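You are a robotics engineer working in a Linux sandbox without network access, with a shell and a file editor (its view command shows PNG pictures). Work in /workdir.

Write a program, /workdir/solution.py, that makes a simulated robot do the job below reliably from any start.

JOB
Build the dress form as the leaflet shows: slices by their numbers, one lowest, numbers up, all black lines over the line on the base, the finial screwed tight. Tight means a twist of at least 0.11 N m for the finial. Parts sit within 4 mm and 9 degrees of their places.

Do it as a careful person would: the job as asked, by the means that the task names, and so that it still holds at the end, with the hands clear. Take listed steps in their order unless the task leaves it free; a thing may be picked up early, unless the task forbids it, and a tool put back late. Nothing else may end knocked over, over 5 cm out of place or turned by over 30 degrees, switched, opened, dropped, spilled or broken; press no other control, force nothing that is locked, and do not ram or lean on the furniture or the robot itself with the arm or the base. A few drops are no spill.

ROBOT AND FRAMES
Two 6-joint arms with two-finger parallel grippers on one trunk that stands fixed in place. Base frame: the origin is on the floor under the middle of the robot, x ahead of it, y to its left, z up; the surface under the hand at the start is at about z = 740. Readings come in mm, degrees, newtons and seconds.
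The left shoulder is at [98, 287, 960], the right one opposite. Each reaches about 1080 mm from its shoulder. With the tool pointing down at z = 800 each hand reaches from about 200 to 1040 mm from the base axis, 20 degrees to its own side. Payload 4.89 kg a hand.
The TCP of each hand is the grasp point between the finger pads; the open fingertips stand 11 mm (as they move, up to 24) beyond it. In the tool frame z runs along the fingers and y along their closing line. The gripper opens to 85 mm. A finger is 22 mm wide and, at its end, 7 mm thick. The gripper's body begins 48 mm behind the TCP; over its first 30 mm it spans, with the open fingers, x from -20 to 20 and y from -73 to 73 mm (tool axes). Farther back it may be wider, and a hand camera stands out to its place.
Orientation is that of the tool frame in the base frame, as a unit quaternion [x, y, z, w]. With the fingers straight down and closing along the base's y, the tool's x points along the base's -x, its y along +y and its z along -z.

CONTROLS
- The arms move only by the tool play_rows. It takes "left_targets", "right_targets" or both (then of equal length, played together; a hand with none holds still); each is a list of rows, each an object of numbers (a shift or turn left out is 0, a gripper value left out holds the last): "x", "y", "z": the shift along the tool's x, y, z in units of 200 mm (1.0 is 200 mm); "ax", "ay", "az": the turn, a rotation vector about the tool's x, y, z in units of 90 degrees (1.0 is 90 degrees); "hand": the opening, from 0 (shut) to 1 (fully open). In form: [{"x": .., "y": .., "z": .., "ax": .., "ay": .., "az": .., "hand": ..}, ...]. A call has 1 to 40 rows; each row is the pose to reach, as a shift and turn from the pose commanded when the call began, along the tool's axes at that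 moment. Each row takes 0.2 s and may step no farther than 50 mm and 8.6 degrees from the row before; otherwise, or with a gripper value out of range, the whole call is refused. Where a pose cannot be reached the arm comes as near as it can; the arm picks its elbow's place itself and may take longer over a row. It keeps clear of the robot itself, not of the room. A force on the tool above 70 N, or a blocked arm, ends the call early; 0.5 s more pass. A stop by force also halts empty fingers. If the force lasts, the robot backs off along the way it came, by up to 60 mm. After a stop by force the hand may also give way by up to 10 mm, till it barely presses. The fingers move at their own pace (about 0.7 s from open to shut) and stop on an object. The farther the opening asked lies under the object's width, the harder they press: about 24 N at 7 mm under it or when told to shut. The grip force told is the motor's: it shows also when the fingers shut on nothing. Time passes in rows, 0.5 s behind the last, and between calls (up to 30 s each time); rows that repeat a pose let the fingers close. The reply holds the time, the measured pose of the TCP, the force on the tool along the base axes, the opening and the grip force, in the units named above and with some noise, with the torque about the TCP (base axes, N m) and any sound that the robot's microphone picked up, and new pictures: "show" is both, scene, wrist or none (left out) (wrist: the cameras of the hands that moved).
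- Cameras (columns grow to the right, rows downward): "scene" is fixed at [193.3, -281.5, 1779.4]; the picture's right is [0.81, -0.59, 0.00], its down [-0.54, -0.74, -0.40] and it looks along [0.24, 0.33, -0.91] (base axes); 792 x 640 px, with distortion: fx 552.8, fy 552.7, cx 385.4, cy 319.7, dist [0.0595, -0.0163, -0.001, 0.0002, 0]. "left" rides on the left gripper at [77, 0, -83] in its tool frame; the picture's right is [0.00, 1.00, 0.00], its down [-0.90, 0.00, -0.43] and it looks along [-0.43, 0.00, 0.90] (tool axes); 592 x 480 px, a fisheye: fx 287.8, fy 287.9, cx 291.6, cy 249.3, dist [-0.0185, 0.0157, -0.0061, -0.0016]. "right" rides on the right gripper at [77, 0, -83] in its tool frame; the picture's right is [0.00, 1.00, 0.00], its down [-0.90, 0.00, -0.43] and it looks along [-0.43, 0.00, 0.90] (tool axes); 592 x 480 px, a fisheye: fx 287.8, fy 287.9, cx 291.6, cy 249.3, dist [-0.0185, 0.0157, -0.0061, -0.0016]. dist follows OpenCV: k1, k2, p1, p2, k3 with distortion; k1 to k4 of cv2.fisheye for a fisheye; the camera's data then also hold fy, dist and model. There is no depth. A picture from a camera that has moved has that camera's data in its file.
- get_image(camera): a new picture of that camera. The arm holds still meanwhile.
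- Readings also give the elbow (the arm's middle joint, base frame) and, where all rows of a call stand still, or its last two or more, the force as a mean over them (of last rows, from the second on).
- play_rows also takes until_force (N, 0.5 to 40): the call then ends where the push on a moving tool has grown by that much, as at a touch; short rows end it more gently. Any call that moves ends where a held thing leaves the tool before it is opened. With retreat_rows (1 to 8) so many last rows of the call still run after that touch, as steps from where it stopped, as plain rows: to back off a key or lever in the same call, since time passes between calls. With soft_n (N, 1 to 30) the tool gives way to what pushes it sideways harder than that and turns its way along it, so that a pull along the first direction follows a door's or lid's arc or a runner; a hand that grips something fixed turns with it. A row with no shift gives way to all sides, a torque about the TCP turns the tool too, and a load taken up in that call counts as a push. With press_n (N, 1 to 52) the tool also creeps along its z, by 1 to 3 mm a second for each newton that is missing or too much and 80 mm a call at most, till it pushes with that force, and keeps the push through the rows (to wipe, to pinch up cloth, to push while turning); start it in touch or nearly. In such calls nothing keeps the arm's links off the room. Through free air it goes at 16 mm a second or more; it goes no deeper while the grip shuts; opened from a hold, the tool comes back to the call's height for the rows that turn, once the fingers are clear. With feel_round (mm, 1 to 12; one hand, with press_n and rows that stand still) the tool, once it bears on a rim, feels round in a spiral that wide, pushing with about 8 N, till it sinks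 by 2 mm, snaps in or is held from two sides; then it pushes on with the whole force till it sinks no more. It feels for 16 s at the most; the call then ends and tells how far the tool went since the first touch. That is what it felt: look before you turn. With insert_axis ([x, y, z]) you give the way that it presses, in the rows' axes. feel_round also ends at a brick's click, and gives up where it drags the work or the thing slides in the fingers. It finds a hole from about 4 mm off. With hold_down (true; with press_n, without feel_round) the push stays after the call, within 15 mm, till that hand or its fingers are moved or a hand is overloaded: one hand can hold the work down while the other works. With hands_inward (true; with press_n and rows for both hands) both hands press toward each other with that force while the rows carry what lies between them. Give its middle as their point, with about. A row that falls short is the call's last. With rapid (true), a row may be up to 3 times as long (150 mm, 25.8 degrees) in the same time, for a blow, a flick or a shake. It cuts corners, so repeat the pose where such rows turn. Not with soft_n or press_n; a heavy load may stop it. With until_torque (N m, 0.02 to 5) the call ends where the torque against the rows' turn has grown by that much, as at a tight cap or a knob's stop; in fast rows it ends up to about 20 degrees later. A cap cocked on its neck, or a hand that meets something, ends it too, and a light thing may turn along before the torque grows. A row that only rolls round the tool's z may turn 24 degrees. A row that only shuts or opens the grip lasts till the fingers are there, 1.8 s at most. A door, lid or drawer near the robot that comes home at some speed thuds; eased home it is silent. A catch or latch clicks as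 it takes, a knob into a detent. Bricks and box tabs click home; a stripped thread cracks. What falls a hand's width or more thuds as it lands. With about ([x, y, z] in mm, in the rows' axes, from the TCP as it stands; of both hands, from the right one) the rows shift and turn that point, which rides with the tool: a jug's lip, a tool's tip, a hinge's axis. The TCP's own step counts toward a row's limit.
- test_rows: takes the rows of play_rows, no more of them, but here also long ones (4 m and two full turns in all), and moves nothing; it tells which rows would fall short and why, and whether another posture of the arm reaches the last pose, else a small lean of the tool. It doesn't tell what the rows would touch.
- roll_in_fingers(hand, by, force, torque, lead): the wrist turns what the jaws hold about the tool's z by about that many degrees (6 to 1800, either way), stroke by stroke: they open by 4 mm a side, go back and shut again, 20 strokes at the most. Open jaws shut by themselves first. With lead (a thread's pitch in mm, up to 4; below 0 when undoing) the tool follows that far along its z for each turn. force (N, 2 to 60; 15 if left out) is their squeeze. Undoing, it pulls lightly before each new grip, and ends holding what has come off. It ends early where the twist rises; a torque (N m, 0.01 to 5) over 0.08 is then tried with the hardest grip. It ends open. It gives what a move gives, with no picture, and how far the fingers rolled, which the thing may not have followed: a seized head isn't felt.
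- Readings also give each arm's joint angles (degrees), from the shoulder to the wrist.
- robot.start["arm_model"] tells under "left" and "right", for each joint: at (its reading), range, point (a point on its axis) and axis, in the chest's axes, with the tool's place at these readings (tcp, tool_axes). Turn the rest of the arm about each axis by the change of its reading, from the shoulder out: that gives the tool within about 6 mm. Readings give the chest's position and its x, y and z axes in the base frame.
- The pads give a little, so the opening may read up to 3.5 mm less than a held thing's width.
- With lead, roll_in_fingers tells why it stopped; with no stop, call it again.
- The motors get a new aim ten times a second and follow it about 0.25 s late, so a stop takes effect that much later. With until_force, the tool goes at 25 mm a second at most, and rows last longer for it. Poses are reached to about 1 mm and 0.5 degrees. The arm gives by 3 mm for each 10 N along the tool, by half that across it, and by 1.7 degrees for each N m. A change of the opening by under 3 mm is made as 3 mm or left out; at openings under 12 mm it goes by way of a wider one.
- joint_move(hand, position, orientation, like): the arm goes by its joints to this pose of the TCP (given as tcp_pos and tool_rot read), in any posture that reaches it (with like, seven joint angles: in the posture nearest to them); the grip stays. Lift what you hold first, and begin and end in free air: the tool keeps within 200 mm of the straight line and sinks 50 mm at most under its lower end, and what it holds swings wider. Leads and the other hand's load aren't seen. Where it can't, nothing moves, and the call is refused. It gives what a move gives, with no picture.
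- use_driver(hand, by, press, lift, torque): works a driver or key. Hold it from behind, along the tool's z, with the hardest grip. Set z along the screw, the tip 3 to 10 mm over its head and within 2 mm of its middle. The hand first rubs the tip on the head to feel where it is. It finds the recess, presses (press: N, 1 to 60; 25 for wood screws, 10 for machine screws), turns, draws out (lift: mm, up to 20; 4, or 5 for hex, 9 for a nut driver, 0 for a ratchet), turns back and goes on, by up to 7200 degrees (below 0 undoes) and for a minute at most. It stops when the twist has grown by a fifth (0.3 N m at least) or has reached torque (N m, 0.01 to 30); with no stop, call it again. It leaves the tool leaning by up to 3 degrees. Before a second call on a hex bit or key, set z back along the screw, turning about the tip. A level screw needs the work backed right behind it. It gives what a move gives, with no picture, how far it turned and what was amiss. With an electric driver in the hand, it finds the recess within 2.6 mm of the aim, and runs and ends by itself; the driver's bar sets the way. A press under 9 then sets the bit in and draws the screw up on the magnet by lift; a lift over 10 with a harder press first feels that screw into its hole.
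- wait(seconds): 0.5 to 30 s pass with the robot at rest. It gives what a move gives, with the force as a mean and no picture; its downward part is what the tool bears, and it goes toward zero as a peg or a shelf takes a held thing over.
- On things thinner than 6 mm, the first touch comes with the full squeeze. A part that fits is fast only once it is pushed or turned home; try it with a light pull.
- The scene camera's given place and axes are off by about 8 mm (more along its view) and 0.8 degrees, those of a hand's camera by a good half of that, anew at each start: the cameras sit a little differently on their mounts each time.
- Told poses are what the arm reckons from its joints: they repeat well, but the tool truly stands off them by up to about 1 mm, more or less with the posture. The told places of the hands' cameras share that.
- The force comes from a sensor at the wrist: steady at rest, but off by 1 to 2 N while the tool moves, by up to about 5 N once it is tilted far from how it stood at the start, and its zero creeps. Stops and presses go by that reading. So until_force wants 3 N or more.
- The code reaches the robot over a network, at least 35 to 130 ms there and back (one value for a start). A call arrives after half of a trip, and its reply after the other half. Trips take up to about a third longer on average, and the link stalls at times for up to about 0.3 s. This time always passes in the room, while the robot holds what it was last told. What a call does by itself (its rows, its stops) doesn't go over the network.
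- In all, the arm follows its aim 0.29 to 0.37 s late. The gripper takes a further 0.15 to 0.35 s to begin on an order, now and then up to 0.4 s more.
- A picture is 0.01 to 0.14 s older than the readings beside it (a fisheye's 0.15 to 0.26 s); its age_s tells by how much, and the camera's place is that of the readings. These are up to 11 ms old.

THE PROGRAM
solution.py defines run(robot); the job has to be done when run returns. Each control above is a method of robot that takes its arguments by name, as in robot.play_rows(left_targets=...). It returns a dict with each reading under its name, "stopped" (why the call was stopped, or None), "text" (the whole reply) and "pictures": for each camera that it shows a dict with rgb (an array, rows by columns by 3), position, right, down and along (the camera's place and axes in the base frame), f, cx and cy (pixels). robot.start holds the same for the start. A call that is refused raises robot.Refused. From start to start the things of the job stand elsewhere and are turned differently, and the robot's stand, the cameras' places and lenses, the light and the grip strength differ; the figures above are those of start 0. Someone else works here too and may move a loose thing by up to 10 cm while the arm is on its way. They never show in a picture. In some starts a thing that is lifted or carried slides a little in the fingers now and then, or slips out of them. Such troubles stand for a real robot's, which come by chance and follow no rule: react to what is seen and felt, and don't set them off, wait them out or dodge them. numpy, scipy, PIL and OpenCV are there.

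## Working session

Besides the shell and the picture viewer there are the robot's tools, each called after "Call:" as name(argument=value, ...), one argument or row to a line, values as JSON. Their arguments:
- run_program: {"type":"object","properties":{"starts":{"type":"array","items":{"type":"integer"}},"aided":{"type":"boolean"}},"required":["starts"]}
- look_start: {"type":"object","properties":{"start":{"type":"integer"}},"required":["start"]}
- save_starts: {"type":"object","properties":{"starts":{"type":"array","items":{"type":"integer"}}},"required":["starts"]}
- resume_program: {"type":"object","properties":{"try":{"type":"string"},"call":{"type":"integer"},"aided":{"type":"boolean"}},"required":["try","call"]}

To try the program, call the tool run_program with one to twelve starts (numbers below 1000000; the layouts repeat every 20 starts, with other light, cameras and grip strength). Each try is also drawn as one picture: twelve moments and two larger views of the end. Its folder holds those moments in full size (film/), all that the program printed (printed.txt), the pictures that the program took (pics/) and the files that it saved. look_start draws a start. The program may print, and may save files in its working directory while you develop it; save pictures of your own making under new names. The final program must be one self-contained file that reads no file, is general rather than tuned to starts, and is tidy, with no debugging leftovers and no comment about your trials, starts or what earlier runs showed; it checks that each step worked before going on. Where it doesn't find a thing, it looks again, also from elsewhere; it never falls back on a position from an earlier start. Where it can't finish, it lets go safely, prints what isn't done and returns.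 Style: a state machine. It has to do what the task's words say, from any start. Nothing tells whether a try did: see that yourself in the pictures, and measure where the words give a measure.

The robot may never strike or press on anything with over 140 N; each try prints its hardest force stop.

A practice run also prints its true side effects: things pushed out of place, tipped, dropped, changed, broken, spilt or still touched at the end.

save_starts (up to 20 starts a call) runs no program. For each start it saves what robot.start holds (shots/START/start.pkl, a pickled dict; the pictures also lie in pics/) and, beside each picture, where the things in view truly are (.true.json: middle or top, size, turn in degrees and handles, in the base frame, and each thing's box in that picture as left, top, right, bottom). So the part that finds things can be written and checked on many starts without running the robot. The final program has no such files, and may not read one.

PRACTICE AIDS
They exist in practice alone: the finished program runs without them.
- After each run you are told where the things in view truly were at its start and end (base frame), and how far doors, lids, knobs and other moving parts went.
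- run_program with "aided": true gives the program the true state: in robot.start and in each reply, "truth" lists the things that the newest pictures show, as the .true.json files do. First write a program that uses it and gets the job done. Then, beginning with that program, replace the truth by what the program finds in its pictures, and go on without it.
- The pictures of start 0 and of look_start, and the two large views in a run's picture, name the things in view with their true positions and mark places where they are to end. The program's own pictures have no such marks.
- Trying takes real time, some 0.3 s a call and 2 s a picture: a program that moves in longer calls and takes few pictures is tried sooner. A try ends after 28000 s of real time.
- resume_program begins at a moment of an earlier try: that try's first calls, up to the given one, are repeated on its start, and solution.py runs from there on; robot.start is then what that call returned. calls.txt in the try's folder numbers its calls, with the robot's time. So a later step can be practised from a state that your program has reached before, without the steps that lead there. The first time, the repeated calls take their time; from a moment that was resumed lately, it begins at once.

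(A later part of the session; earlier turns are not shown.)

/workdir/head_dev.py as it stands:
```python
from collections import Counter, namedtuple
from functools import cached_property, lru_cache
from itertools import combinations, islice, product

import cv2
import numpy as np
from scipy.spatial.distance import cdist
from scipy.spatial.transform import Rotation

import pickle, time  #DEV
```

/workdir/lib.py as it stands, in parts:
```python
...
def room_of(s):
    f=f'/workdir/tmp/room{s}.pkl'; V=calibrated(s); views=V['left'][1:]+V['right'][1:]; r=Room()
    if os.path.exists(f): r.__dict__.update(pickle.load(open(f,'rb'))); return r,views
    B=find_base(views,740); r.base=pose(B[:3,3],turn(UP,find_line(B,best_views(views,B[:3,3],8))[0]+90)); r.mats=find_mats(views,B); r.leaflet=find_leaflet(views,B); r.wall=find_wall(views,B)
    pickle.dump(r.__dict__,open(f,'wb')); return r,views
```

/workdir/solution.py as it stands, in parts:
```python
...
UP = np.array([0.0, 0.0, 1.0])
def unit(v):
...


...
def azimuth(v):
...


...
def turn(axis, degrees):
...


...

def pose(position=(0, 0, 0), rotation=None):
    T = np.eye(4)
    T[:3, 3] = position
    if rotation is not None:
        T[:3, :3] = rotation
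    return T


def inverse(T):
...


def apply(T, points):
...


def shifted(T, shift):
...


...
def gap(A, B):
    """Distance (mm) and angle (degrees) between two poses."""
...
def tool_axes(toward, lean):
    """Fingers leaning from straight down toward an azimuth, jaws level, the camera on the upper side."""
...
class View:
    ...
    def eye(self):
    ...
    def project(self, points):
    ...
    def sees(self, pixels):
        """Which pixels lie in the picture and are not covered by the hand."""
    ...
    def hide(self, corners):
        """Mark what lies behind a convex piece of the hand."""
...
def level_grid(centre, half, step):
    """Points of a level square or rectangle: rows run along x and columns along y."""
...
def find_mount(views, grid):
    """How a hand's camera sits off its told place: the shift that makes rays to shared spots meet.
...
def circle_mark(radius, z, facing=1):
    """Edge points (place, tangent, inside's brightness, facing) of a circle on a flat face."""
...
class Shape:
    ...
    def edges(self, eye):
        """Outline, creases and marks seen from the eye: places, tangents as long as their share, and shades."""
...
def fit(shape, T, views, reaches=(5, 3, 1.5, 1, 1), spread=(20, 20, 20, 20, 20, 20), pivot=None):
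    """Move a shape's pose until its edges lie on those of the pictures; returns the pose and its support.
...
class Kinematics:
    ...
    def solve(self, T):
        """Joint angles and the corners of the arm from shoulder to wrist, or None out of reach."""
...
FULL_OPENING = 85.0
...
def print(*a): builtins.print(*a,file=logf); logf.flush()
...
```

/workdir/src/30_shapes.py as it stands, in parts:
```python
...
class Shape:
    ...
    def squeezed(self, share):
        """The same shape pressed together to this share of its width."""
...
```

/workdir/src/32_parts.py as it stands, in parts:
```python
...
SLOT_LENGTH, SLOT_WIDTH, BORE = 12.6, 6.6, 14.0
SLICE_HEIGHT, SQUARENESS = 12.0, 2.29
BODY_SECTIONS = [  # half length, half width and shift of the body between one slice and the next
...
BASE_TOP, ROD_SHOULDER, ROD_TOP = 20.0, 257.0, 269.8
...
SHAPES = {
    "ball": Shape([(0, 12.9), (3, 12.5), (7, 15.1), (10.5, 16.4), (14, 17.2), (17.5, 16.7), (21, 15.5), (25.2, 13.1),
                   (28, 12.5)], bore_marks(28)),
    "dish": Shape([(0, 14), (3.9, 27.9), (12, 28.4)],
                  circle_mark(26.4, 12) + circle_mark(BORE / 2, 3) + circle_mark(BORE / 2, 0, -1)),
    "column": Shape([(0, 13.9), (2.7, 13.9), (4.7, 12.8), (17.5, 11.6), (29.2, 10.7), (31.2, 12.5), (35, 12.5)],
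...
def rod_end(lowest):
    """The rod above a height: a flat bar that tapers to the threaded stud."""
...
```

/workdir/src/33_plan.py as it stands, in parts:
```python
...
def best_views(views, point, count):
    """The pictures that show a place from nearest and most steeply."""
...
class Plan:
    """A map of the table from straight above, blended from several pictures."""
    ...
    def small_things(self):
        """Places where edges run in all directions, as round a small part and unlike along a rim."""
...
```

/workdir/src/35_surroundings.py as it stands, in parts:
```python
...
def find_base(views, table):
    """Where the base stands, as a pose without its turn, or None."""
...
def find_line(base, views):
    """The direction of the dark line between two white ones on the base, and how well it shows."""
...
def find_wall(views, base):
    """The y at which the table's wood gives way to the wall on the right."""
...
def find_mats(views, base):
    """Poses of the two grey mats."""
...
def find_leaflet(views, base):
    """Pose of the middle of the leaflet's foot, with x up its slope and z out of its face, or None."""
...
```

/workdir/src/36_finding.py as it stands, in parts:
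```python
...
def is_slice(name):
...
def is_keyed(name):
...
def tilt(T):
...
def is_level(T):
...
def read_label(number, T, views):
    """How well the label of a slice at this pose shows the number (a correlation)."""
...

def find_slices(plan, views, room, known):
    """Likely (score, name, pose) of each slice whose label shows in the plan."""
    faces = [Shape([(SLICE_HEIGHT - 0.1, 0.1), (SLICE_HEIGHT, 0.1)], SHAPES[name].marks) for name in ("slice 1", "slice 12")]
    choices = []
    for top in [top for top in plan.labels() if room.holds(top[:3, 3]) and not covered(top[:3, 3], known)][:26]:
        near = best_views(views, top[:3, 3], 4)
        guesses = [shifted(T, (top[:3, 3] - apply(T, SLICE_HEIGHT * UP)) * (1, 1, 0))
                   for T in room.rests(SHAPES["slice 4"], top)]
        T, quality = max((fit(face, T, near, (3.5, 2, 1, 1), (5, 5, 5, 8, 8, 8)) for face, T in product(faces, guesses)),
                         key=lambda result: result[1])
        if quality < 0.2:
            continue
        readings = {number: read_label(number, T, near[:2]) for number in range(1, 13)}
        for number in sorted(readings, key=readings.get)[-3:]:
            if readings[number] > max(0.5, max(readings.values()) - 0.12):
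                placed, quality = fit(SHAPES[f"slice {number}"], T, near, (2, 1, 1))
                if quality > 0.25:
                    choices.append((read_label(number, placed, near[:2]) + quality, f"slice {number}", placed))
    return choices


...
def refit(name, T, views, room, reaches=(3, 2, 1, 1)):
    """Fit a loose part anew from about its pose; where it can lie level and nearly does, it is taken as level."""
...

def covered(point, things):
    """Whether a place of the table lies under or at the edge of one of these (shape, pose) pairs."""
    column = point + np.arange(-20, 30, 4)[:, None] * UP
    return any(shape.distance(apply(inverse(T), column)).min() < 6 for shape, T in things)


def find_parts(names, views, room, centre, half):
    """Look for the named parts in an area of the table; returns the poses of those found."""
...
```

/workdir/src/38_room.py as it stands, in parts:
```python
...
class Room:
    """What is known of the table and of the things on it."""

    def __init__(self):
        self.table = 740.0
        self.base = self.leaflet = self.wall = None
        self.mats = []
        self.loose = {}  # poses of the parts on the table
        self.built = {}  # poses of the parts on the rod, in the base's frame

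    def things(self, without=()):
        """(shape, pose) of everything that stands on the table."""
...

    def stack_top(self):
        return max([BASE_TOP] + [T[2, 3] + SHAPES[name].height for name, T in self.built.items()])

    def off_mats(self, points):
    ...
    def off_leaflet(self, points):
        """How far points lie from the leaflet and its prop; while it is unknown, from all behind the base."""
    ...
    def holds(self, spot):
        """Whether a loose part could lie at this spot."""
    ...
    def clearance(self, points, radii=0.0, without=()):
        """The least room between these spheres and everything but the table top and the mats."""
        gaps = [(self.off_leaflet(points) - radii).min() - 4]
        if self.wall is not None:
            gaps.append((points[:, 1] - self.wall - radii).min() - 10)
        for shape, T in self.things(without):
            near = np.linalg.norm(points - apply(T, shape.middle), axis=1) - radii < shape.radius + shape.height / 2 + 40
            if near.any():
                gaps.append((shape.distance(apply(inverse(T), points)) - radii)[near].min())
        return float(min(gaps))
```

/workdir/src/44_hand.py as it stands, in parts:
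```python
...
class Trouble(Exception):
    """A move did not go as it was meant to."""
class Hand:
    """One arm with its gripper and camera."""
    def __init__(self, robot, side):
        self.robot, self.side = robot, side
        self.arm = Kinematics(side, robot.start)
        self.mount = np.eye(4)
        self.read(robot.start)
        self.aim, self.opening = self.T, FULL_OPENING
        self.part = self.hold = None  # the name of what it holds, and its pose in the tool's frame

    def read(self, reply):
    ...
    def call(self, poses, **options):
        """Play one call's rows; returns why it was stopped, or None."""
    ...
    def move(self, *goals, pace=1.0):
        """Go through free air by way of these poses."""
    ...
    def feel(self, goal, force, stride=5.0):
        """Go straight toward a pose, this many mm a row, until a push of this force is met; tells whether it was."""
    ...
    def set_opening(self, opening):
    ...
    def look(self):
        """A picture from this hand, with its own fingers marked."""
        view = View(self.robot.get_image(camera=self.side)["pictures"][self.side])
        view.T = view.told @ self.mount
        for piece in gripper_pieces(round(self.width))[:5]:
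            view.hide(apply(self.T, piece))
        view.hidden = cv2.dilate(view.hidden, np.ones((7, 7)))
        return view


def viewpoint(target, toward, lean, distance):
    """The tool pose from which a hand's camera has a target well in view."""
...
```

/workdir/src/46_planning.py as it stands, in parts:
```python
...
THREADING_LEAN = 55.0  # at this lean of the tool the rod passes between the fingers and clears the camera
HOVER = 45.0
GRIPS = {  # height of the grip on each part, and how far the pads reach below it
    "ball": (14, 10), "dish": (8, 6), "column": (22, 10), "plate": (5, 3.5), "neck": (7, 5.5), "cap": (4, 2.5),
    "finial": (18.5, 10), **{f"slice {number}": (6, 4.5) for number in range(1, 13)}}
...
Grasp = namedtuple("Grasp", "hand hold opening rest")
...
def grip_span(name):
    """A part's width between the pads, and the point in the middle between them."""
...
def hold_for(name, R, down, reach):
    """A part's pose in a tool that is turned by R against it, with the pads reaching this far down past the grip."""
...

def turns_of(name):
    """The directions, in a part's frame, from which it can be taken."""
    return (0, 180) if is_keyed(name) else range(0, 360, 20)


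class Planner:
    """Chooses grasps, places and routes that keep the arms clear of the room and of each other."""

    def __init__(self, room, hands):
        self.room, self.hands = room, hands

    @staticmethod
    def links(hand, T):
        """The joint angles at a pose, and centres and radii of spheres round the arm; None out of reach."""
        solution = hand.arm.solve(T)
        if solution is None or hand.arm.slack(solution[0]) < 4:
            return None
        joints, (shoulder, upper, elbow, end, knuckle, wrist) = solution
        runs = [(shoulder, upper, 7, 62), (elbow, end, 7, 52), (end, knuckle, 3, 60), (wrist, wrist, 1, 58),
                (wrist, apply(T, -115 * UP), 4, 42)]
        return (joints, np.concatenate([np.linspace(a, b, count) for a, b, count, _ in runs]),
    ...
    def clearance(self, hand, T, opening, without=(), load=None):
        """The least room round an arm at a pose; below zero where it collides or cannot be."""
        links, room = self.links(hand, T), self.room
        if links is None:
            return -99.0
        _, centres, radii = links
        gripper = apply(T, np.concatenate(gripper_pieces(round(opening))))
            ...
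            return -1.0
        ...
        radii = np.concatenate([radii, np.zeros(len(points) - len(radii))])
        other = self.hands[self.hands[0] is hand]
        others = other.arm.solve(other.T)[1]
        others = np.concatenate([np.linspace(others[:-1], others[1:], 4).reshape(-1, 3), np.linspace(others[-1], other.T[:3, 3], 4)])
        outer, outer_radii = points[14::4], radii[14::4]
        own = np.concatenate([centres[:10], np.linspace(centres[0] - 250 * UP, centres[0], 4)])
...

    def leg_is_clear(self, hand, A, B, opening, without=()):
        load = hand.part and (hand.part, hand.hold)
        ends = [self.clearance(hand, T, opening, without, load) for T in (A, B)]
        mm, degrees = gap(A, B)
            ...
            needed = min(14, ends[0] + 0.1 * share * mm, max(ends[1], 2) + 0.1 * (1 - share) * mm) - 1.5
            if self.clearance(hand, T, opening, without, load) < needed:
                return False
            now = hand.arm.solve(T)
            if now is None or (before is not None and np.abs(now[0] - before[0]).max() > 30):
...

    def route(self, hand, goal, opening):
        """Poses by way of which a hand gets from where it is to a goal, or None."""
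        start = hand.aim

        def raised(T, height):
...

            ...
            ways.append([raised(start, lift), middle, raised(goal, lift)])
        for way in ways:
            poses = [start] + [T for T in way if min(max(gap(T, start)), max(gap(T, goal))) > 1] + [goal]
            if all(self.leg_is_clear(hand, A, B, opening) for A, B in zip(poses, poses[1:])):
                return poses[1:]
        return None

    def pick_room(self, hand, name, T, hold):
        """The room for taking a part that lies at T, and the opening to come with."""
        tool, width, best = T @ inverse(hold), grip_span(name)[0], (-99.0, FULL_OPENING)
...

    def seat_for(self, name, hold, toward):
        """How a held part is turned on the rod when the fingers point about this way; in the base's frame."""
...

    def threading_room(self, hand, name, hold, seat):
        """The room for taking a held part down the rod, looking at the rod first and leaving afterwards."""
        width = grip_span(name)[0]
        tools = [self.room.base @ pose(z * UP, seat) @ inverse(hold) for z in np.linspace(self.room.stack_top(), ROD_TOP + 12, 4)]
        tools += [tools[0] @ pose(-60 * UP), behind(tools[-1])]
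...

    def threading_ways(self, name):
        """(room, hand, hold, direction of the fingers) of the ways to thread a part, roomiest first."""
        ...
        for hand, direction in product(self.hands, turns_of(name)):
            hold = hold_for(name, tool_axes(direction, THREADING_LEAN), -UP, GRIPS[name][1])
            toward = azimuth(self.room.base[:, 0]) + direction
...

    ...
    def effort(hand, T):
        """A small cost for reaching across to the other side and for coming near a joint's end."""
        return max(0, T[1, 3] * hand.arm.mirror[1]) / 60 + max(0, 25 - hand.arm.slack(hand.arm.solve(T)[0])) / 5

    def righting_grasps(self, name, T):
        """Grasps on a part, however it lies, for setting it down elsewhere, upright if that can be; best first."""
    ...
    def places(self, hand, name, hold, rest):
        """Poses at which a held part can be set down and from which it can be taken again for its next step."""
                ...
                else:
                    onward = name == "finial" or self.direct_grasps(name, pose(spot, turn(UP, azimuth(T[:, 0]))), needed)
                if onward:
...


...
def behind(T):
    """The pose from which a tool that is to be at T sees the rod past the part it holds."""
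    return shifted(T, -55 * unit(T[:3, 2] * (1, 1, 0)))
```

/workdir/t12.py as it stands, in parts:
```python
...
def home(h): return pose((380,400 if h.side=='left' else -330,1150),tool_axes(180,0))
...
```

```bash
cd /workdir; python3 - <<'E'
s=open('src/38_room.py').read()
s=s.replace('''    def __init__(self):
        self.table = 740.0
''','''    def __init__(self, camera):
        self.table = 740.0
        self.camera = np.array(camera, float)  # the fixed camera, which the arms keep away from
''')
s=s.replace('''    def stack_top(self):
        return max([BASE_TOP] + [T[2, 3] + SHAPES[name].height for name, T in self.built.items()])
''','''    def next_seat(self):
        """The height on the rod at which the next part comes to rest."""
        return BASE_TOP + sum(DISH_FLOOR if name == "dish" else SHAPES[name].height for name in self.built)
''')
s=s.replace("gaps = [(self.off_leaflet(points) - radii).min() - 4]","gaps = [(self.off_leaflet(points) - radii).min() - 4, (np.linalg.norm(points - self.camera, axis=1) - radii).min() - 70]")
open('src/38_room.py','w').write(s)
s=open('src/32_parts.py').read()
s=s.replace("SLICE_HEIGHT, SQUARENESS = 12.0, 2.29","SLICE_HEIGHT, SQUARENESS, DISH_FLOOR = 12.0, 2.29, 3.0").replace("circle_mark(BORE / 2, 3)","circle_mark(BORE / 2, DISH_FLOOR)")
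open('src/32_parts.py','w').write(s)
s=open('src/44_hand.py').read()
s=s.replace('''        self.mount = np.eye(4)
''','''        self.mount = np.eye(4)
        self.home = pose((340, 440, 1220) if side == "left" else (340, -320, 1220), tool_axes(180, 0))
''')
open('src/44_hand.py','w').write(s)
s=open('src/46_planning.py').read()
s=s.replace("self.room.stack_top()","self.room.next_seat()")
s=s.replace('''        other = self.hands[self.hands[0] is hand]
        others = other.arm.solve(other.T)[1]
        others = np.concatenate([np.linspace(others[:-1], others[1:], 4).reshape(-1, 3), np.linspace(others[-1], other.T[:3, 3], 4)])
''','''        others = self.parked[self.hands[0] is hand]
''')
s=s.replace('''        self.room, self.hands = room, hands
''','''        self.room, self.hands = room, hands
        corners = [np.vstack([hand.arm.solve(hand.home)[1], hand.home[:3, 3]]) for hand in hands]
        self.parked = [np.linspace(line[:-1], line[1:], 5).reshape(-1, 3) for line in corners]
''')
s=s.replace("keep the arms clear of the room and of each other.","keep an arm clear of the room and of the other, parked arm.")
s=s.replace("unit(T[:3, 2] * (1, 1, 0))","unit(T[:3, 0] * (1, 1, 0))")
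s=s.replace('''    def leg_is_clear(self, hand, A, B, opening, without=()):
        load = hand.part and (hand.part, hand.hold)
        ends = [self.clearance(hand, T, opening, without, load) for T in (A, B)]''','''    def leg_is_clear(self, hand, A, B, opening, load):
        without = load[:1] if load else ()
        ends = [self.clearance(hand, T, opening, without, load) for T in (A, B)]''')
s=s.replace('''    def route(self, hand, goal, opening):
        """Poses by way of which a hand gets from where it is to a goal, or None."""
        start = hand.aim
''','''    def route(self, hand, start, goal, opening, load=None):
        """Poses by way of which a hand gets to a goal, perhaps with a load (name, hold); None if there are none."""
        if self.clearance(hand, goal, opening, load[:1] if load else (), load) < 1:
            return None
''').replace("self.leg_is_clear(hand, A, B, opening)","self.leg_is_clear(hand, A, B, opening, load)")
s=s.replace("hold_for(name, tool_axes(direction, THREADING_LEAN), -UP, GRIPS[name][1])","threading_hold(name, direction)")
s=s.replace('''def turns_of(name):''','''def threading_hold(name, direction):
    """The hold for putting a part on the rod: from the side, but the finial from above."""
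    return hold_for(name, tool_axes(direction, 0 if name == "finial" else THREADING_LEAN), -UP, GRIPS[name][1])


def turns_of(name):''')
s=s.replace('''onward = name == "finial" or self.direct''','''onward = self.direct''')
s=s.replace("max(0, T[1, 3] * hand.arm.mirror[1]) / 60","max(0, T[1, 3] * hand.arm.mirror[1]) / 30")
open('src/46_planning.py','w').write(s)
s=open('lib.py').read()
s=s.replace("r=Room()","r=Room([0,0,2000])")
open('lib.py','w').write(s)
E
cat > src/60_job.py <<'E'
# ----------------------------------------------------------------------------- the job

SURVEY = [  # for the left hand: a spot measured from the base, the tool's direction and lean, the distance
    ((110, 130), 180, 0, 380), ((90, 310), 180, 10, 280), ((-20, 330), 230, 20, 270), ((-130, 330), 270, 5, 270),
    ((-130, 170), 240, 25, 270), ((-40, 220), 170, 25, 270), ((20, 190), 115, 15, 330), ((180, 60), 150, 0, 400)]
SIDE_VIEWS = [(180, 0), (120, 25), (240, 25), (60, 25), (300, 25), (90, 5), (270, 5), (0, 25), (180, 25)]
PATIENCE = 8  # how often a state may be entered for one part


class Job:
    """The state machine: each state is a method that returns the next one."""

    def __init__(self, robot):
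        self.robot = robot
        self.hands = [Hand(robot, side) for side in ("left", "right")]
        self.room = Room(robot.start["pictures"]["scene"]["position"])
        self.planner = Planner(self.room, self.hands)
        self.name = self.grasp = self.hand = self.toward = None
        self.views, self.last_seen, self.visits = [], {}, Counter()

    def run(self):
        state = self.start
        while state:
            self.visits[self.name, state] += 1
            if self.visits[self.name, state] > PATIENCE:
                state = self.give_up
            note(f"== {self.name} {state.__name__}")  #DEV
            try:
                state = state()
            except (Trouble, self.robot.Refused) as trouble:
                note('TROUBLE', trouble)  #DEV
                state = self.recover

    # ---- getting about

    def go(self, hand, goal, opening=None):
        """Take a hand to a pose, the other one out of the way; tells whether there was a clear route."""
        other = self.hands[hand is self.hands[0]]
        opening = hand.opening if opening is None else opening
        way = self.planner.route(hand, hand.aim, goal, hand.width if hand.part else opening, hand.part and (hand.part, hand.hold))
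        if way is None:
            return False
        if gap(other.aim, other.home)[0] > 5:
            self.park(other)
        hand.opening = opening
        hand.move(*way)
        return True

    def park(self, hand):
        way = self.planner.route(hand, hand.aim, hand.home, hand.opening, hand.part and (hand.part, hand.hold))
        if way is None:
            raise Trouble("no clear way home")
        hand.move(*way)

    def look_from(self, hand, spot, toward, lean, distance):
        """A list with one picture of a spot, taken from as near this viewpoint as the room allows, or an empty one."""
        for toward, lean, more in ((toward, lean, 0), (toward, 0, 0), (180, 0, 0), (180, 0, 80)):
            T = viewpoint(spot, toward, lean, distance + more)
            if self.planner.clearance(hand, T, FULL_OPENING) > 15 and self.go(hand, T, None if hand.part else FULL_OPENING):
                return [hand.look()]
        return []

    def look_around(self, spot, distance, count):
        """Pictures of a spot from several sides."""
        views, nearer = [], self.hands[int(spot[1] < self.room.base[1, 3])]
        for hand, (toward, lean) in product(sorted(self.hands, key=lambda hand: hand is not nearer), SIDE_VIEWS):
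            T = viewpoint(spot, toward, lean, distance)
            if len(views) < count and self.planner.clearance(hand, T, FULL_OPENING) > 15 and self.go(hand, T, FULL_OPENING):
                views.append(hand.look())
        return views

    def sweep(self, hand, shift=0.0):
        """Pictures of a hand's half of the table."""
        side = -hand.arm.mirror[1]
        return [view for (x, y), toward, lean, distance in SURVEY
                for view in self.look_from(hand, self.room.base[:3, 3] + (x + shift, side * (y + shift), 0),
                                           side * (toward + shift), lean, distance)]

    def unbuilt(self):
        return [name for name in SHAPES if name not in self.room.built]

    def forget(self, name):
        if name in self.room.loose:
            self.last_seen[name] = self.room.loose.pop(name)[:3, 3]

    # ---- states: getting to know the table

    def start(self):
        for hand in self.hands:
            hand.move(shifted(hand.aim, max(0, 1120 - hand.aim[2, 3]) * UP), hand.home)
        return self.find_room

    def find_room(self):
        room, ahead = self.room, 120 * (self.visits[None, self.find_room] - 1)
        views = []
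        for hand in self.hands:
            if ahead:
                self.go(hand, shifted(hand.home, (min(ahead, 480), 0, -80)))
            views.append(hand.look())
        room.base = find_base(views, room.table)
        if room.base is None:
            return self.find_room
        room.wall = find_wall(views, room.base)
        note('base', room.base[:3, 3], 'wall', room.wall)  #DEV
        return self.survey

    def survey(self):
        room, self.views = self.room, []
        for hand in self.hands:
            views = self.sweep(hand, 15.0 * (self.visits[None, self.survey] - 1))
            grid = level_grid(room.base[:3, 3] + (0, -220 * hand.arm.mirror[1], 8), (270, 330), 1.0)
            hand.mount, agreeing = find_mount(views, grid)
            note('mount', hand.side, len(views), vec(hand.mount), agreeing)  #DEV
            if agreeing < 60:
                return self.survey
            for view in views:
                view.T = view.told @ hand.mount
            self.views += views
        base = find_base(self.views, room.table)
        if base is None:
            return self.find_room
        line, contrast = find_line(base, best_views(self.views, base[:3, 3], 8))
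        room.base = pose(base[:3, 3], turn(UP, line + 90))
        room.mats, room.leaflet = find_mats(self.views, base), find_leaflet(self.views, base)
        note('base', vec(room.base), contrast, 'mats', [vec(m) for m in room.mats], 'leaflet', room.leaflet is not None and vec(room.leaflet))  #DEV
        if contrast < 0.08 or len(room.mats) < 2 or room.leaflet is None:
            return self.survey
        room.loose = find_parts(self.unbuilt(), self.views, room, base[:3, 3], (280, 560))
        note('missing', [n for n in SHAPES if n not in room.loose]); keep_room(self)  #DEV
        return self.choose

    def search(self):
        """Look for the parts whose places aren't known: round where they were, then all over the table."""
        room = self.room

        def missing():
            return [name for name in self.unbuilt() if name not in room.loose]

        def look_near(spot, distance, half):
            views = self.look_around(np.append(spot[:2], room.table + MAT_HEIGHT), distance, 3)
            if views:
                room.loose.update(find_parts(missing(), views, room, spot, half))
                self.views = views + self.views

        for name in missing():
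            if name in self.last_seen and name not in room.loose:
                look_near(self.last_seen.pop(name), 270, 170)
        if missing():
            self.views = [view for hand in self.hands for view in self.sweep(hand, 15.0 * self.visits[self.name, self.search])]
            room.loose = find_parts(self.unbuilt(), self.views, room, room.base[:3, 3], (300, 600))
        if self.name in missing():
            plan = Plan(self.views, room.base[:3, 3] + 15 * UP, (300, 600))
            for spot in [spot for spot in plan.small_things() if room.holds(spot) and not covered(spot, room.things())][:6]:
                if self.name in missing():
                    look_near(spot, 190, 70)
        note('still missing', missing()); keep_room(self)  #DEV
        return self.plan if self.name in room.loose else self.search

    # ---- states: taking a part

    def choose(self):
        if not self.unbuilt():
            return self.finish
        self.name = self.unbuilt()[0]
        return self.plan if len(self.room.loose) == len(self.unbuilt()) or self.name in self.room.loose and self.name != "ball" else self.search

    def plan(self):
        """Choose how to take the part: for threading if it lies well, else for setting it down where it does."""
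        if self.name not in self.room.loose:
            return self.search
        name, T, planner = self.name, self.room.loose[self.name], self.planner
        grasps = planner.direct_grasps(name, T)[:6] if is_level(T) else []
        for grasp in chain(grasps, (grasp for _ in [0] for grasp in planner.righting_grasps(name, T)[:12])):
            hand, over = grasp.hand, shifted(T @ inverse(grasp.hold), HOVER * UP)
            if planner.route(hand, hand.aim, over, grasp.opening) and self.onward(hand, grasp.hold, grasp.rest, over):
                self.grasp, self.hand = grasp, hand
                note('grasp', hand.side, vec(T), 'tool az', round(azimuth(over[:, 0])), 'lean', round(180 - tilt(over)), grasp.rest is not None and round(tilt(pose(rotation=grasp.rest))), grasp.opening)  #DEV
                return self.approach
        self.forget(name)
        return self.search

    def onward(self, hand, hold, rest, start):
        """Where a part so held is to go next: its pose, and the tool's pose before it; None if there is no way."""
        name, planner = self.name, self.planner
        if rest is None:
            goals = ((T, behind(self.room.base @ pose((ROD_TOP + 10) * UP) @ T @ inverse(hold)))
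                     for T in planner.seats(hand, name, hold))
        else:
            goals = ((T, shifted(T @ inverse(hold), HOVER * UP)) for T in planner.places(hand, name, hold, rest))
        return next((goal for goal in islice(goals, 5)
                     if planner.route(hand, start, goal[1], grip_span(name)[0], (name, hold))), None)

    def approach(self):
        """Hover over the part and see that it and its neighbours still lie as they did."""
        name, hand, room = self.name, self.hand, self.room
        shape, before = SHAPES[name], room.loose[name]
        if not self.go(hand, shifted(before @ inverse(self.grasp.hold), HOVER * UP), self.grasp.opening):
            return self.plan
        view = hand.look()
        T, quality = refit(name, before, [view], room, (6, 3, 2, 1, 1))
        if not is_level(T) and gap(T @ pose(shape.middle), before @ pose(shape.middle))[0] < 3:
            T = refit(name, T, [view] * 2 + best_views(self.views, T[:3, 3], 3), room, (2, 1, 1))[0]
        note('seen', vec(inverse(before) @ T), round(quality, 2), is_level(T)); snap(name + ' pre', view, [(shape, T)], T)  #DEV
        moved = [other for other in room.loose if other != name and has_gone(other, view, room)]
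        if quality < 0.25 or is_slice(name) and tilt(T) < 60 and not shows_number(name, T, view):
            moved.append(name)
        else:
            room.loose[name] = T
        if moved:
            note('moved', moved)  #DEV
            for other in moved:
                self.forget(other)
            return self.search
        fits = is_level(T) if self.grasp.rest is None else gap(T, before)[1] < 12
        return self.grip if fits and self.planner.pick_room(hand, name, T, self.grasp.hold)[0] > 1 else self.plan

    def grip(self):
        name, hand, room = self.name, self.hand, self.room
        tool, width = room.loose[name] @ inverse(self.grasp.hold), grip_span(name)[0]
        hand.move(shifted(tool, (SHAPES[name].height + 12) * UP if SHAPES[name].height < 30 else HOVER * UP))
        self.forget(name)
        if not hand.feel(tool, 4):
            hand.set_opening(width - (SOFT_SQUEEZE if is_slice(name) else 4))
            hand.call([hand.aim] * 2)
            if hand.squeeze > 1 and width - 8 < hand.width < width + 4:
                hand.part, hand.hold = name, self.grasp.hold
                hand.move(shifted(hand.aim, HOVER * UP))
                return self.align if self.grasp.rest is None else self.set_down
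            hand.set_opening(self.grasp.opening)
        hand.move(shifted(hand.aim, HOVER * UP))
        return self.search

    def see_hold(self, view):
        """Find the held part in a picture and note how it sits between the fingers; tells whether it is there."""
        hand, name = self.hand, self.name
        shape, T = SHAPES[name], hand.T @ hand.hold
        if is_slice(name):
            shape = shape.squeezed(np.clip(hand.width / (grip_span(name)[0] + 0.3), 0.8, 1))
        axes = np.column_stack([np.cross(hand.T[:3, 1], T[:3, 2]), hand.T[:3, 1], T[:3, 2]])
        options = dict(pivot=grip_span(name)[1], axes=axes)
        seen, quality = fit(shape, T, [view], (3, 2, 1, 1), (2, 1, 1, 0.5, 2, 2), **options)
        for slip in ((0, 0, 0), (-6, 0, 0), (6, 0, 0), (0, 0, -6)) if quality < 0.4 else ():
            other, better = fit(shape, shifted(T, axes @ slip), [view], (6, 4, 2, 1, 1), (6, 1, 6, 3, 12, 8), **options)
            if better > quality + 0.06:
                seen, quality = other, better
        note('hold', vec(inverse(pose(T[:3, 3], axes)) @ seen @ pose(rotation=T[:3, :3].T @ axes)), round(quality, 2)); snap(name + ' held', view, [(shape, seen)], seen)  #DEV
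        if quality > 0.2:
            hand.hold = inverse(hand.T) @ seen
        return quality > 0.2

    def set_down(self):
        """Put the held part on a free spot."""
        name, hand, room = self.name, self.hand, self.room
        rest = np.eye(3) if self.grasp.rest is None else self.grasp.rest
        goal = self.onward(hand, hand.hold, rest, hand.aim)
        if goal is None or not self.go(hand, goal[1]):
            raise Trouble("no place for the part")
        T = goal[0]
        self.see_hold(hand.look())
        tool = T @ inverse(hand.hold)
        hand.move(shifted(tool, 8 * UP))
        hand.feel(shifted(tool, -2 * UP), 3, 1.5)
        hand.part = None
        hand.set_opening(grip_span(name)[0] + 16)
        hand.move(shifted(hand.aim, (HOVER + SHAPES[name].radius * (tilt(T) > 30)) * UP))
        room.loose[name] = T if tilt(T) > 25 else pose(apply(T, (0, 0, 0)) - (T[2, 3] - apply(T, SHAPES[name].wall)[..., 2].min()) * UP, turn(UP, azimuth(T[:, 0])))
        if tilt(T) > 25:
            self.forget(name)
        return self.plan

    # ---- states: putting a part on the rod

    def on_rod(self, height):
        """The tool pose at which the held part is on the rod's line at this height."""
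        return self.room.base @ pose(height * UP) @ self.seat @ inverse(self.hand.hold)

    def height(self):
        return (inverse(self.room.base) @ self.hand.T @ self.hand.hold)[2, 3]

    def align(self):
        """Beside the rod's end, see where it and the held part are."""
        name, hand, room = self.name, self.hand, self.room
        goal = self.onward(hand, hand.hold, None, hand.aim)
        if goal is None or not self.go(hand, goal[1]):
            return self.set_down
        self.seat, view = goal[0], hand.look()
        if not self.see_hold(view):
            return self.set_down
        if self.planner.threading_room(hand, name, hand.hold, self.seat) < 3:
            return self.set_down
        view.hide(apply(hand.T @ hand.hold, SHAPES[name].wall.reshape(-1, 3)))
        rod = rod_end(max(225, room.next_seat() + 2))
        base, quality = fit(rod, room.base, [view], (4, 2, 1, 1), (5, 5, 0.01, 0.001, 0.001, 0.01), (ROD_TOP - 5) * UP)
        note('rod', vec(inverse(room.base) @ base), round(quality, 2)); snap(name + ' rod', view, [(rod, base)], base @ pose(260 * UP))  #DEV
        if quality < 0.15:
            return self.find_base_again
        room.base = pose((*base[:2, 3], room.table), room.base[:3, :3])
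        return self.screw if name == "finial" else self.thread

    def find_base_again(self):
        room, hand = self.room, self.hand
        views = [view for toward in (130, 180, 230) for view in self.look_from(hand, room.base[:3, 3], toward, 15, 480)]
        base = find_base(views, room.table)
        if base is not None:
            room.base = pose(base[:3, 3], turn(UP, find_line(base, views)[0] + 90))
        return self.align

    def feel_for_hole(self):
        hand = self.hand
        hand.call([hand.aim], press_n=5, feel_round=3, insert_axis=(-hand.aim[2, :3]).tolist())

    def thread(self):
        """Bring the part's hole over the stud and down past the rod's shoulder."""
        hand = self.hand
        hand.move(self.on_rod(ROD_TOP + 10), self.on_rod(ROD_TOP + 2), pace=0.5)
        note('rel', vec(inverse(self.seat) @ inverse(self.room.base) @ hand.T @ hand.hold), 'tool', hand.T[:3, 1] @ (hand.T[:3, 3] - self.on_rod(ROD_TOP)[:3, 3]))  #DEV
        if hand.feel(self.on_rod(ROD_TOP - 4), 3, 1):
            note('BLOCKED at', self.height())  #DEV
            self.feel_for_hole()
            note('felt to', vec(inverse(self.seat) @ inverse(self.room.base) @ hand.T @ hand.hold))  #DEV
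            if self.height() > ROD_TOP - 5:
                hand.move(shifted(hand.aim, 15 * UP), pace=0.3)
                return self.align
        return self.lower

    def lower(self):
        """Guide the part down the rod until it sits."""
        hand, seat = self.hand, self.room.next_seat()

        def down_to(height):
            return shifted(hand.aim, (height - self.height()) * UP)

        past = max(seat + 4, ROD_SHOULDER - 18)
        if self.height() > past and hand.feel(down_to(past), 6, 2):
            note('SHOULDER at', self.height())  #DEV
            self.feel_for_hole()
            if self.height() > past + 2:
                hand.move(down_to(ROD_TOP + 10), pace=0.3)
                return self.align
        if self.height() > seat + 14:
            hand.move(down_to(seat + 10), pace=0.4)
        hand.feel(down_to(seat - 3), 3, 1.5)
        note('seated at', self.height() - seat)  #DEV
        return self.release

    def release(self):
        """Let go, draw back, and see that the part sits where it belongs."""
        name, hand, room = self.name, self.hand, self.room
        hand.part = None
        hand.set_opening(grip_span(name)[0] + 14)
        hand.move(hand.aim @ pose(-55 * UP))
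        view, place = hand.look(), pose(room.next_seat() * UP) @ self.seat
        T, quality = fit(SHAPES[name], room.base @ place, [view], (3, 2, 1, 1), (0.5, 0.5, 4, 1, 1, 2))
        note('built', vec(inverse(room.base @ place) @ T), round(quality, 2)); snap(name + ' built', view, [(SHAPES[name], T)], T)  #DEV
        room.built[name] = place
        return self.choose

    def screw(self):
        hand = self.hand
        hand.move(self.on_rod(ROD_TOP + 10), self.on_rod(ROD_TOP + 2), pace=0.5)
        hand.feel(self.on_rod(ROD_TOP - 8), 3, 1)
        note('finial at', self.height())  #DEV
        hand.call([hand.aim], press_n=5, feel_round=2)
        note('finial at', self.height(), hand.reply['text'][:300])  #DEV
        for _ in range(4):
            hand.read(self.robot.roll_in_fingers(hand=hand.side, by=1800, force=20, torque=0.16, lead=1.0))
            note(self.height(), hand.reply['stopped'], hand.reply['text']); snap('screw', hand.look(), [], hand.T @ hand.hold)  #DEV
            if hand.reply["stopped"]:
                break
        hand.part, hand.aim, hand.opening = None, hand.T, hand.width
        hand.set_opening(50)
        hand.move(shifted(hand.aim, 60 * UP))
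        self.room.built["finial"] = pose(self.room.next_seat() * UP)
        return self.choose

    # ---- states: the end, and trouble

    def recover(self):
        """After a move that went wrong: get clear, and go on from what is now in the hand."""
        hand = self.hand
        if hand is None:
            return self.start
        hand.call([hand.aim] * 2)
        if hand.part and hand.squeeze > 0.8:
            hand.move(shifted(hand.aim, max(20, ROD_TOP + 15 - self.height()) * UP), pace=0.4)
            return self.set_down
        if hand.part:
            self.last_seen[hand.part], hand.part = hand.T[:3, 3], None
        hand.move(hand.aim @ pose(-50 * UP), pace=0.5)
        return self.plan

    def finish(self):
        for hand in self.hands:
            self.park(hand)
        print("The dress form is built.")

    def give_up(self):
        print("Not done:", ", ".join(self.unbuilt()))


def run(robot):
    Job(robot).run()
E
python3 - <<'E'
s=open('/workdir/src/46_planning.py').read()
a=s.index("    def seat_for"); b=s.index("    def threading_room")
s=s[:a]+s[b:]
s=s.replace("pose(z * UP, seat) @ inverse(hold)","pose(z * UP) @ seat @ inverse(hold)")
a=s.index("    def threading_ways"); b=s.index("    @staticmethod\n    def effort")
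s=s[:a]+'''    def rated_seats(self, hand, name, hold):
        """(room, turn on the rod) of the ways to thread a part so held, roomiest first."""
        yaws = (0,) if is_slice(name) else (0, 180) if is_keyed(name) else range(0, 360, 20)
        seats = [pose(rotation=turn(UP, yaw)) for yaw in yaws]
        rated = [(self.threading_room(hand, name, hold, seat), seat) for seat in seats]
        return sorted((entry for entry in rated if entry[0] > 6), key=lambda entry: -entry[0])

    def seats(self, hand, name, hold):
        """Turns on the rod for a held part: roomy ones that need little turning of the hand first."""
        def cost(entry):
            return gap(hand.aim, self.room.base @ entry[1] @ inverse(hold))[1] / 12 - min(entry[0], 45)
        return [seat for _, seat in sorted(self.rated_seats(hand, name, hold), key=cost)]

    def direct_grasps(self, name, T, needed=4):
        """Grasps on a part that lies level at T with which it can be threaded, best first."""
        grasps = []
        for hand, direction in product(self.hands, turns_of(name)):
            hold = threading_hold(name, direction)
            pick, opening = self.pick_room(hand, name, T, hold)
            if pick > needed:
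                rated = self.rated_seats(hand, name, hold) if is_keyed(name) else [(30, None)]
                if rated:
                    score = min(pick, 16) + min(rated[0][0], 30) / 3 - self.effort(hand, T @ inverse(hold))
                    grasps.append((score, Grasp(hand, hold, opening, None)))
        return [grasp for _, grasp in sorted(grasps, key=lambda entry: -entry[0])]

'''+s[b:]
s=s.replace("HOVER = 45.0\n","HOVER = 45.0\nSOFT_SQUEEZE = 5.0  # the slices are soft: the jaws shut only this far under their width\n")
open('/workdir/src/46_planning.py','w').write(s)
s=open('/workdir/src/36_finding.py').read()
s=s.replace('''def find_slices(''','''def shows_number(name, T, view):
    """Whether a slice's own number is the one that reads best on its label."""
    readings = {f"slice {number}": read_label(number, T, [view]) for number in range(1, 13)}
    note('reads', round(readings[name], 2), round(max(v for k, v in readings.items() if k != name), 2))  #DEV
    return readings[name] > max(0.5, max(readings.values()) - 0.03)


def find_slices(''')
s=s.replace('''def covered(''','''def has_gone(name, view, room):
    """Whether a picture shows a loose part's place plainly, and the part isn't there."""
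    shape, T = SHAPES[name], room.loose[name]
    middle = apply(T, shape.middle)
    sight = np.linspace(middle, view.eye, 40)[2:]
    if (np.linalg.norm(view.eye - middle) > 280 or unit(view.eye - middle)[2] < 0.6
            or view.sees(view.project(apply(T, shape.wall))).mean() < 0.95 or room.clearance(sight, 12.0, [name]) < 0):
        return False
    note('  nb', name, round(fit(shape, T, [view], (3, 2, 1), (2, 2, 1, 2, 2, 2))[1], 2))  #DEV
    return fit(shape, T, [view], (3, 2, 1), (2, 2, 1, 2, 2, 2))[1] < 0.14


def covered(''')
open('/workdir/src/36_finding.py','w').write(s)
E
sed -i 's/from itertools import combinations, islice, product/from itertools import chain, combinations, islice, product/' head_dev.py
cat > dev_tail.py <<'E'
import os
np.set_printoptions(precision=2, suppress=True, linewidth=200)
_log = open('log.txt', 'w'); _n = [0]; _t0 = time.time()
def note(*a):
    print(*a, file=_log); _log.flush()
def vec(T): return np.concatenate([T[:3, 3], Rotation.from_matrix(T[:3, :3]).as_rotvec(degrees=True)])
def snap(tag, v, things, T, mm=45, size=300):
    c = apply(T, (0, 0, 6)); uv = v.project(c); k = size / 2 / (mm / np.linalg.norm(c - v.eye) * v.focal[0])
    rgb = v.rgb[:, :, ::-1].copy(); rgb[v.hidden > 0, 2] = np.maximum(rgb[v.hidden > 0, 2], 70)
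    im = cv2.warpAffine(rgb, np.array([[k, 0, size / 2 - uv[0] * k], [0, k, size / 2 - uv[1] * k]]), (size, size), flags=cv2.INTER_CUBIC)
    im = (255 * (im / 255.) ** 0.7).astype(np.uint8)
    for sh, P in things:
        for p in (v.project(apply(P, sh.edges(apply(inverse(P), v.eye))[0])) - uv) * k + size / 2:
            cv2.circle(im, (int(p[0] * 16), int(p[1] * 16)), 12, (0, 255, 0), -1, cv2.LINE_AA, 4)
    _n[0] += 1; cv2.imwrite(f"s{_n[0]:03d}_{tag.replace(' ', '_')}.jpg", im)
    pickle.dump(({k: x for k, x in v.__dict__.items() if k != 'tones'}, T), open(f"s{_n[0]:03d}.pkl", 'wb'))
    note('   snap', _n[0])
def keep_room(job):
    _n[0] += 1
    pickle.dump((job.room.__dict__, [h.mount for h in job.hands], [{k: x for k, x in v.__dict__.items() if k != 'tones'} for v in job.views[:18]]), open(f'room{_n[0]:03d}.pkl', 'wb'))
E
cat > mk.sh <<'E'
#!/bin/sh
# dev build: ./mk.sh [extra.py]
cat head_dev.py src/*.py dev_tail.py $1 > solution.py; python3 -m py_compile solution.py
E
cat > fake.py <<'E'
# dry run of the planner states without a robot
from lib import *
import lib,sys
exec(open('src/60_job.py').read(),lib.__dict__)
class Rb:
    class Refused(Exception): pass
for s in map(int,sys.argv[1:]):
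    rb=Rb(); rb.start=start(s); j=lib.Job(rb); r,_=room_of(s); j.room.__dict__.update(r.__dict__); j.room.camera=np.array(rb.start['pictures']['scene']['position']); r=j.room; out=[]; t0=time.time()
    for h in j.hands: h.aim=h.T=h.home; h.move=lambda *g,h=h,**k: setattr(h,'aim',g[-1]); h.look=lambda h=h: h.aim
    L=r.leaflet; r.leaflet=None; loose=r.loose; r.loose={}
    out.append(str([len(j.sweep(h)) for h in j.hands])); r.leaflet=L; r.loose=loose
    for name in SHAPES:
        j.name=name
        for k in range(4):
            if j.plan()!=j.approach: out.append(name+':FAIL'); r.built[name]=pose(r.next_seat()*UP); break
            g=j.grasp; h=g.hand; T=r.loose.pop(name); over=shifted(T@inverse(g.hold),HOVER*UP); assert j.go(h,over,g.opening)
            goal=j.onward(h,g.hold,g.rest,h.aim)
            if goal is None: out.append('NOGOAL'); break
            h.aim=goal[1]
            if g.rest is None:
                out.append(f"{name.replace('slice ','')}:{h.side[0]}{round(azimuth(h.aim[:,0]))}"); P=pose(r.next_seat()*UP)@goal[0]; h.aim=r.base@P@inverse(g.hold)@pose(-55*UP); r.built[name]=P; break
            pl=goal[0]; out.append(f"[{h.side[0]}{round(tilt(T))}>{round(tilt(pl))}]"); r.loose[name]=pl if tilt(pl)>80 else pose(pl[:3,3],turn(UP,azimuth(pl[:,0])))
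    j.finish()
    print(s,round(time.time()-t0),' '.join(out),flush=True)
E
./mk.sh; export OMP_NUM_THREADS=1; (python3 fake.py 0 1 2 3 4 7 > tmp/o1 2>&1 & python3 fake.py 8 10 11 14 15 16 > tmp/o2 2>&1; wait); cat tmp/o1 tmp/o2 | grep -v built
```

```text
0 18 [8, 8] ball:r-30 [l12>0] dish:l-130 column:l-130 plate:r10 [r0>0] 1:r10 2:l10 [r9>0] 3:l10 4:l10 5:l10 6:r10 7:l10 8:r10 9:l-170 10:r10 11:l10 12:l-170 [l23>0] neck:l11 cap:r150 finial:r70
1 19 [8, 8] ball:r103 dish:l-138 column:l2 [r17>0] plate:r-58 1:r123 2:r123 [r9>0] 3:r123 4:l-58 5:l-58 6:r-58 7:l-58 8:r-58 9:l-58 10:r-58 [l9>0] 11:r123 12:l-58 [l33>0] neck:r122 cap:r162 finial:r62
2 19 [8, 8] ball:r111 dish:l-149 column:l-149 plate:r91 [r9>0] 1:r-89 [l0>0] 2:l-89 [r0>0] 3:l-89 4:l-89 [l13>0] 5:r91 6:r-89 7:l-89 [r0>0] 8:r-89 9:l-89 10:r-89 11:l-89 [l0>0] 12:r91 [l36>0] neck:r111 cap:r151 finial:r-129
3 21 [8, 8] ball:r113 dish:l-107 [r18>0] column:r-87 plate:r93 1:r93 2:r93 3:r-87 [l17>0] 4:l-87 5:l-87 [r0>0] 6:r93 7:r93 8:r-87 9:l-87 10:r-87 [l0>0] 11:r-87 12:r-87 neck:l-87 cap:r174 [r77>0] finial:r73
4 19 [8, 8] ball:r104 dish:l-116 column:l-136 [r0>0] plate:r-16 1:r-16 [l0>0] 2:r-16 [r11>0] 3:r-16 4:l-16 5:l-16 6:r-16 7:l-16 8:r-16 9:l-16 10:r164 [l14>0] 11:r-16 12:r164 [l25>0] neck:r-76 cap:r84 finial:r164
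7 18 [8, 8] ball:r-28 dish:l12 column:l-108 [r14>0] plate:l-128 [r0>0] 1:l-128 2:l-128 3:r52 [l0>0] 4:l-128 5:l-128 [r16>0] 6:l-128 7:r52 [r0>0] 8:l-128 9:l-128 10:l-128 11:l-128 12:l-128 [l22>0] neck:l-128 cap:r132 finial:r72
8 18 [8, 8] ball:r155 dish:l-125 column:l-125 plate:r-5 [r0>0] 1:r176 2:r176 3:r176 4:l-5 5:r176 6:r176 [l14>0] 7:r-5 8:r176 [l0>0] 9:r-5 10:r-5 [l0>0] 11:r-5 12:l-5 neck:l15 cap:r136 [r76>0] finial:r-65
10 24 [8, 8] ball:r111 dish:l-69 [l93>93] [r93>16] column:r111 plate:l11 [r9>0] 1:l11 2:l11 [r0>0] 3:l11 [l0>0] 4:l11 [l15>0] 5:l11 [r0>0] 6:l11 7:l11 [r0>0] [r0>0] [r0>0] [r0>0] 9:l11 [r0>0] 10:l11 11:l11 12:l11 neck:l-69 cap:r131 [r77>0] finial:r51
11 25 [8, 8] ball:r143 dish:l23 [l90>90] [l90>12] column:r124 plate:r144 1:r144 2:r-37 3:r144 [l0>0] 4:r144 [l0>0] 5:r-37 6:r144 [l0>0] 7:r144 8:r144 [l0>0] 9:r-37 10:r144 [l0>0] 11:r-37 [l0>0] 12:r-37 neck:l3 cap:r143 finial:r63
14 20 [8, 7] [r17>0] ball:l21 dish:l-120 column:l21 plate:r81 [r11>0] 1:l-99 2:l-99 3:r81 4:l-99 5:l-99 6:r81 [l0>0] 7:l-99 8:r81 9:l-99 10:l-99 11:l-99 [l12>0] 12:l-99 neck:l21 cap:r-60 [r76>0] finial:l21
15 28 [8, 8] [r74>0] ball:r112 [l13>0] dish:r132 column:l12 plate:r72 1:r72 2:l-108 [r0>0] 3:l-108 4:l-108 [l0>0] 5:l-108 6:r-108 [l0>0] 7:r72 8:r72 [l0>0] 9:r72 [r0>0] 10:r72 [l0>0] [r0>0] [r0>0] [r0>0] 12:l-108 neck:l-68 cap:r152 finial:r-148
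Traceback (most recent call last):
  File "/workdir/fake.py", line 16, in <module>
    g=j.grasp; h=g.hand; T=r.loose.pop(name); over=shifted(T@inverse(g.hold),HOVER*UP); assert j.go(h,over,g.opening)
                                                                                               ~~~~^^^^^^^^^^^^^^^^^^
  File "<string>", line 44, in go
  File "<string>", line 52, in park
lib.Trouble: no clear way home
```

```bash
cd /workdir
wc -l src/*; python3 - <<'E'
s=open('src/46_planning.py').read()
s=s.replace('''            if self.clearance(hand, T, opening, without, load) < needed:
''','''            if self.clearance(hand, T, opening, without, load) < needed:
                self.why = (round(share, 2), vec(T).round(), round(needed), round(self.clearance(hand, T, opening, without, load)), hand.arm.solve(T) and hand.arm.solve(T)[0].round())  #DEV
''')
s=s.replace('''                return poses[1:]
''','''                return poses[1:]
            whys.append(getattr(self, 'why', 0))  #DEV
        note('no route', hand.side, vec(start), hand.arm.solve(start)[0], vec(goal), hand.arm.solve(goal)[0], *['\\n    ' + str(w) for w in whys[9:13]])  #DEV
''').replace("        for way in ways:\n","        whys = []  #DEV\n        for way in ways:\n")
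open('src/46_planning.py','w').write(s)
E
sed -i 's/^class Rb:$/lib.DEBUG=bool(os.environ.get("D"))\nclass Rb:/' fake.py; export OMP_NUM_THREADS=1; (D=1 python3 fake.py 16 > tmp/o1 2>&1 & D=1 python3 fake.py 10 > tmp/o2 2>&1; wait); grep -A4 'no route' tmp/o1 | tail -12 | cut -c1-220;  grep -A4 'no route' tmp/o2 | tail -12 | cut -c1-220
```

```text
   78 src/10_geometry.py
  144 src/20_camera.py
  139 src/30_shapes.py
   55 src/32_parts.py
   95 src/33_plan.py
  106 src/35_surroundings.py
  183 src/36_finding.py
   76 src/38_room.py
   69 src/40_kinematics.py
   33 src/42_gripper.py
   97 src/44_hand.py
  237 src/46_planning.py
  402 src/60_job.py
 1714 total
no route right [534.69   1.29 817.85  96.52 -92.4   50.25] [ 43.09  54.11  63.96  75.17 128.47 -33.8 ] [ 340. -320. 1220.    0.  180.    0.] [ -7.12 -28.78  99.49  70.71  90.    -7.12] 
    (np.float64(0.05), array([535.,   1., 831.,  97., -92.,  50.]), 8, 8, array([ 43.,  53.,  64.,  74., 128., -34.])) 
    (np.float64(0.05), array([535.,   1., 831.,  97., -92.,  50.]), 8, 8, array([ 43.,  53.,  64.,  74., 128., -34.])) 
    (np.float64(0.11), array([ 531.,  -20.,  850.,   93., -106.,   50.]), 10, -3, array([ 41.,  46.,  72.,  83., 126., -29.])) 
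    (np.float64(0.05), array([535.,   1., 831.,  97., -92.,  50.]), 8, 8, array([ 43.,  53.,  64.,  74., 128., -34.]))
--
no route left [ 432.76 -126.09  807.76  -94.15  -94.15  -49.01] [ 54.15  64.45  43.52  58.79 118.67 -22.51] [ 507.33 -125.67 1042.56 -154.6   -14.89  -80.48] [  54.44   28.23   93.14  152.06  138.16 -128.55] 
    (np.float64(0.23), array([ 433., -126.,  872.,  -94.,  -94.,  -49.]), 12, 2, array([ 54.,  61.,  40.,  52., 119., -23.])) 
    (np.float64(0.23), array([ 433., -126.,  872.,  -94.,  -94.,  -49.]), 12, 2, array([ 54.,  61.,  40.,  52., 119., -23.])) 
    (np.float64(0.09), array([ 439.,  -97.,  835.,  -91., -105.,  -49.]), 12, 10, array([ 52.,  55.,  56.,  68., 118., -19.])) 
    (np.float64(0.23), array([ 433., -126.,  872.,  -94.,  -94.,  -49.]), 12, 2, array([ 54.,  61.,  40.,  52., 119., -23.]))
--
no route left [ 432.76 -126.09  807.76  -94.15  -94.15  -49.01] [ 54.15  64.45  43.52  58.79 118.67 -22.51] [ 507.33 -125.67 1042.56 -154.6   -14.89  -80.48] [  54.44   28.23   93.14  152.06  138.16 -128.55] 
    (np.float64(0.23), array([ 433., -126.,  872.,  -94.,  -94.,  -49.]), 12, 2, array([ 54.,  61.,  40.,  52., 119., -23.])) 
    (np.float64(0.23), array([ 433., -126.,  872.,  -94.,  -94.,  -49.]), 12, 2, array([ 54.,  61.,  40.,  52., 119., -23.])) 
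    (np.float64(0.09), array([ 439.,  -97.,  835.,  -91., -105.,  -49.]), 12, 10, array([ 52.,  55.,  56.,  68., 118., -19.])) 
    (np.float64(0.23), array([ 433., -126.,  872.,  -94.,  -94.,  -49.]), 12, 2, array([ 54.,  61.,  40.,  52., 119., -23.]))
```

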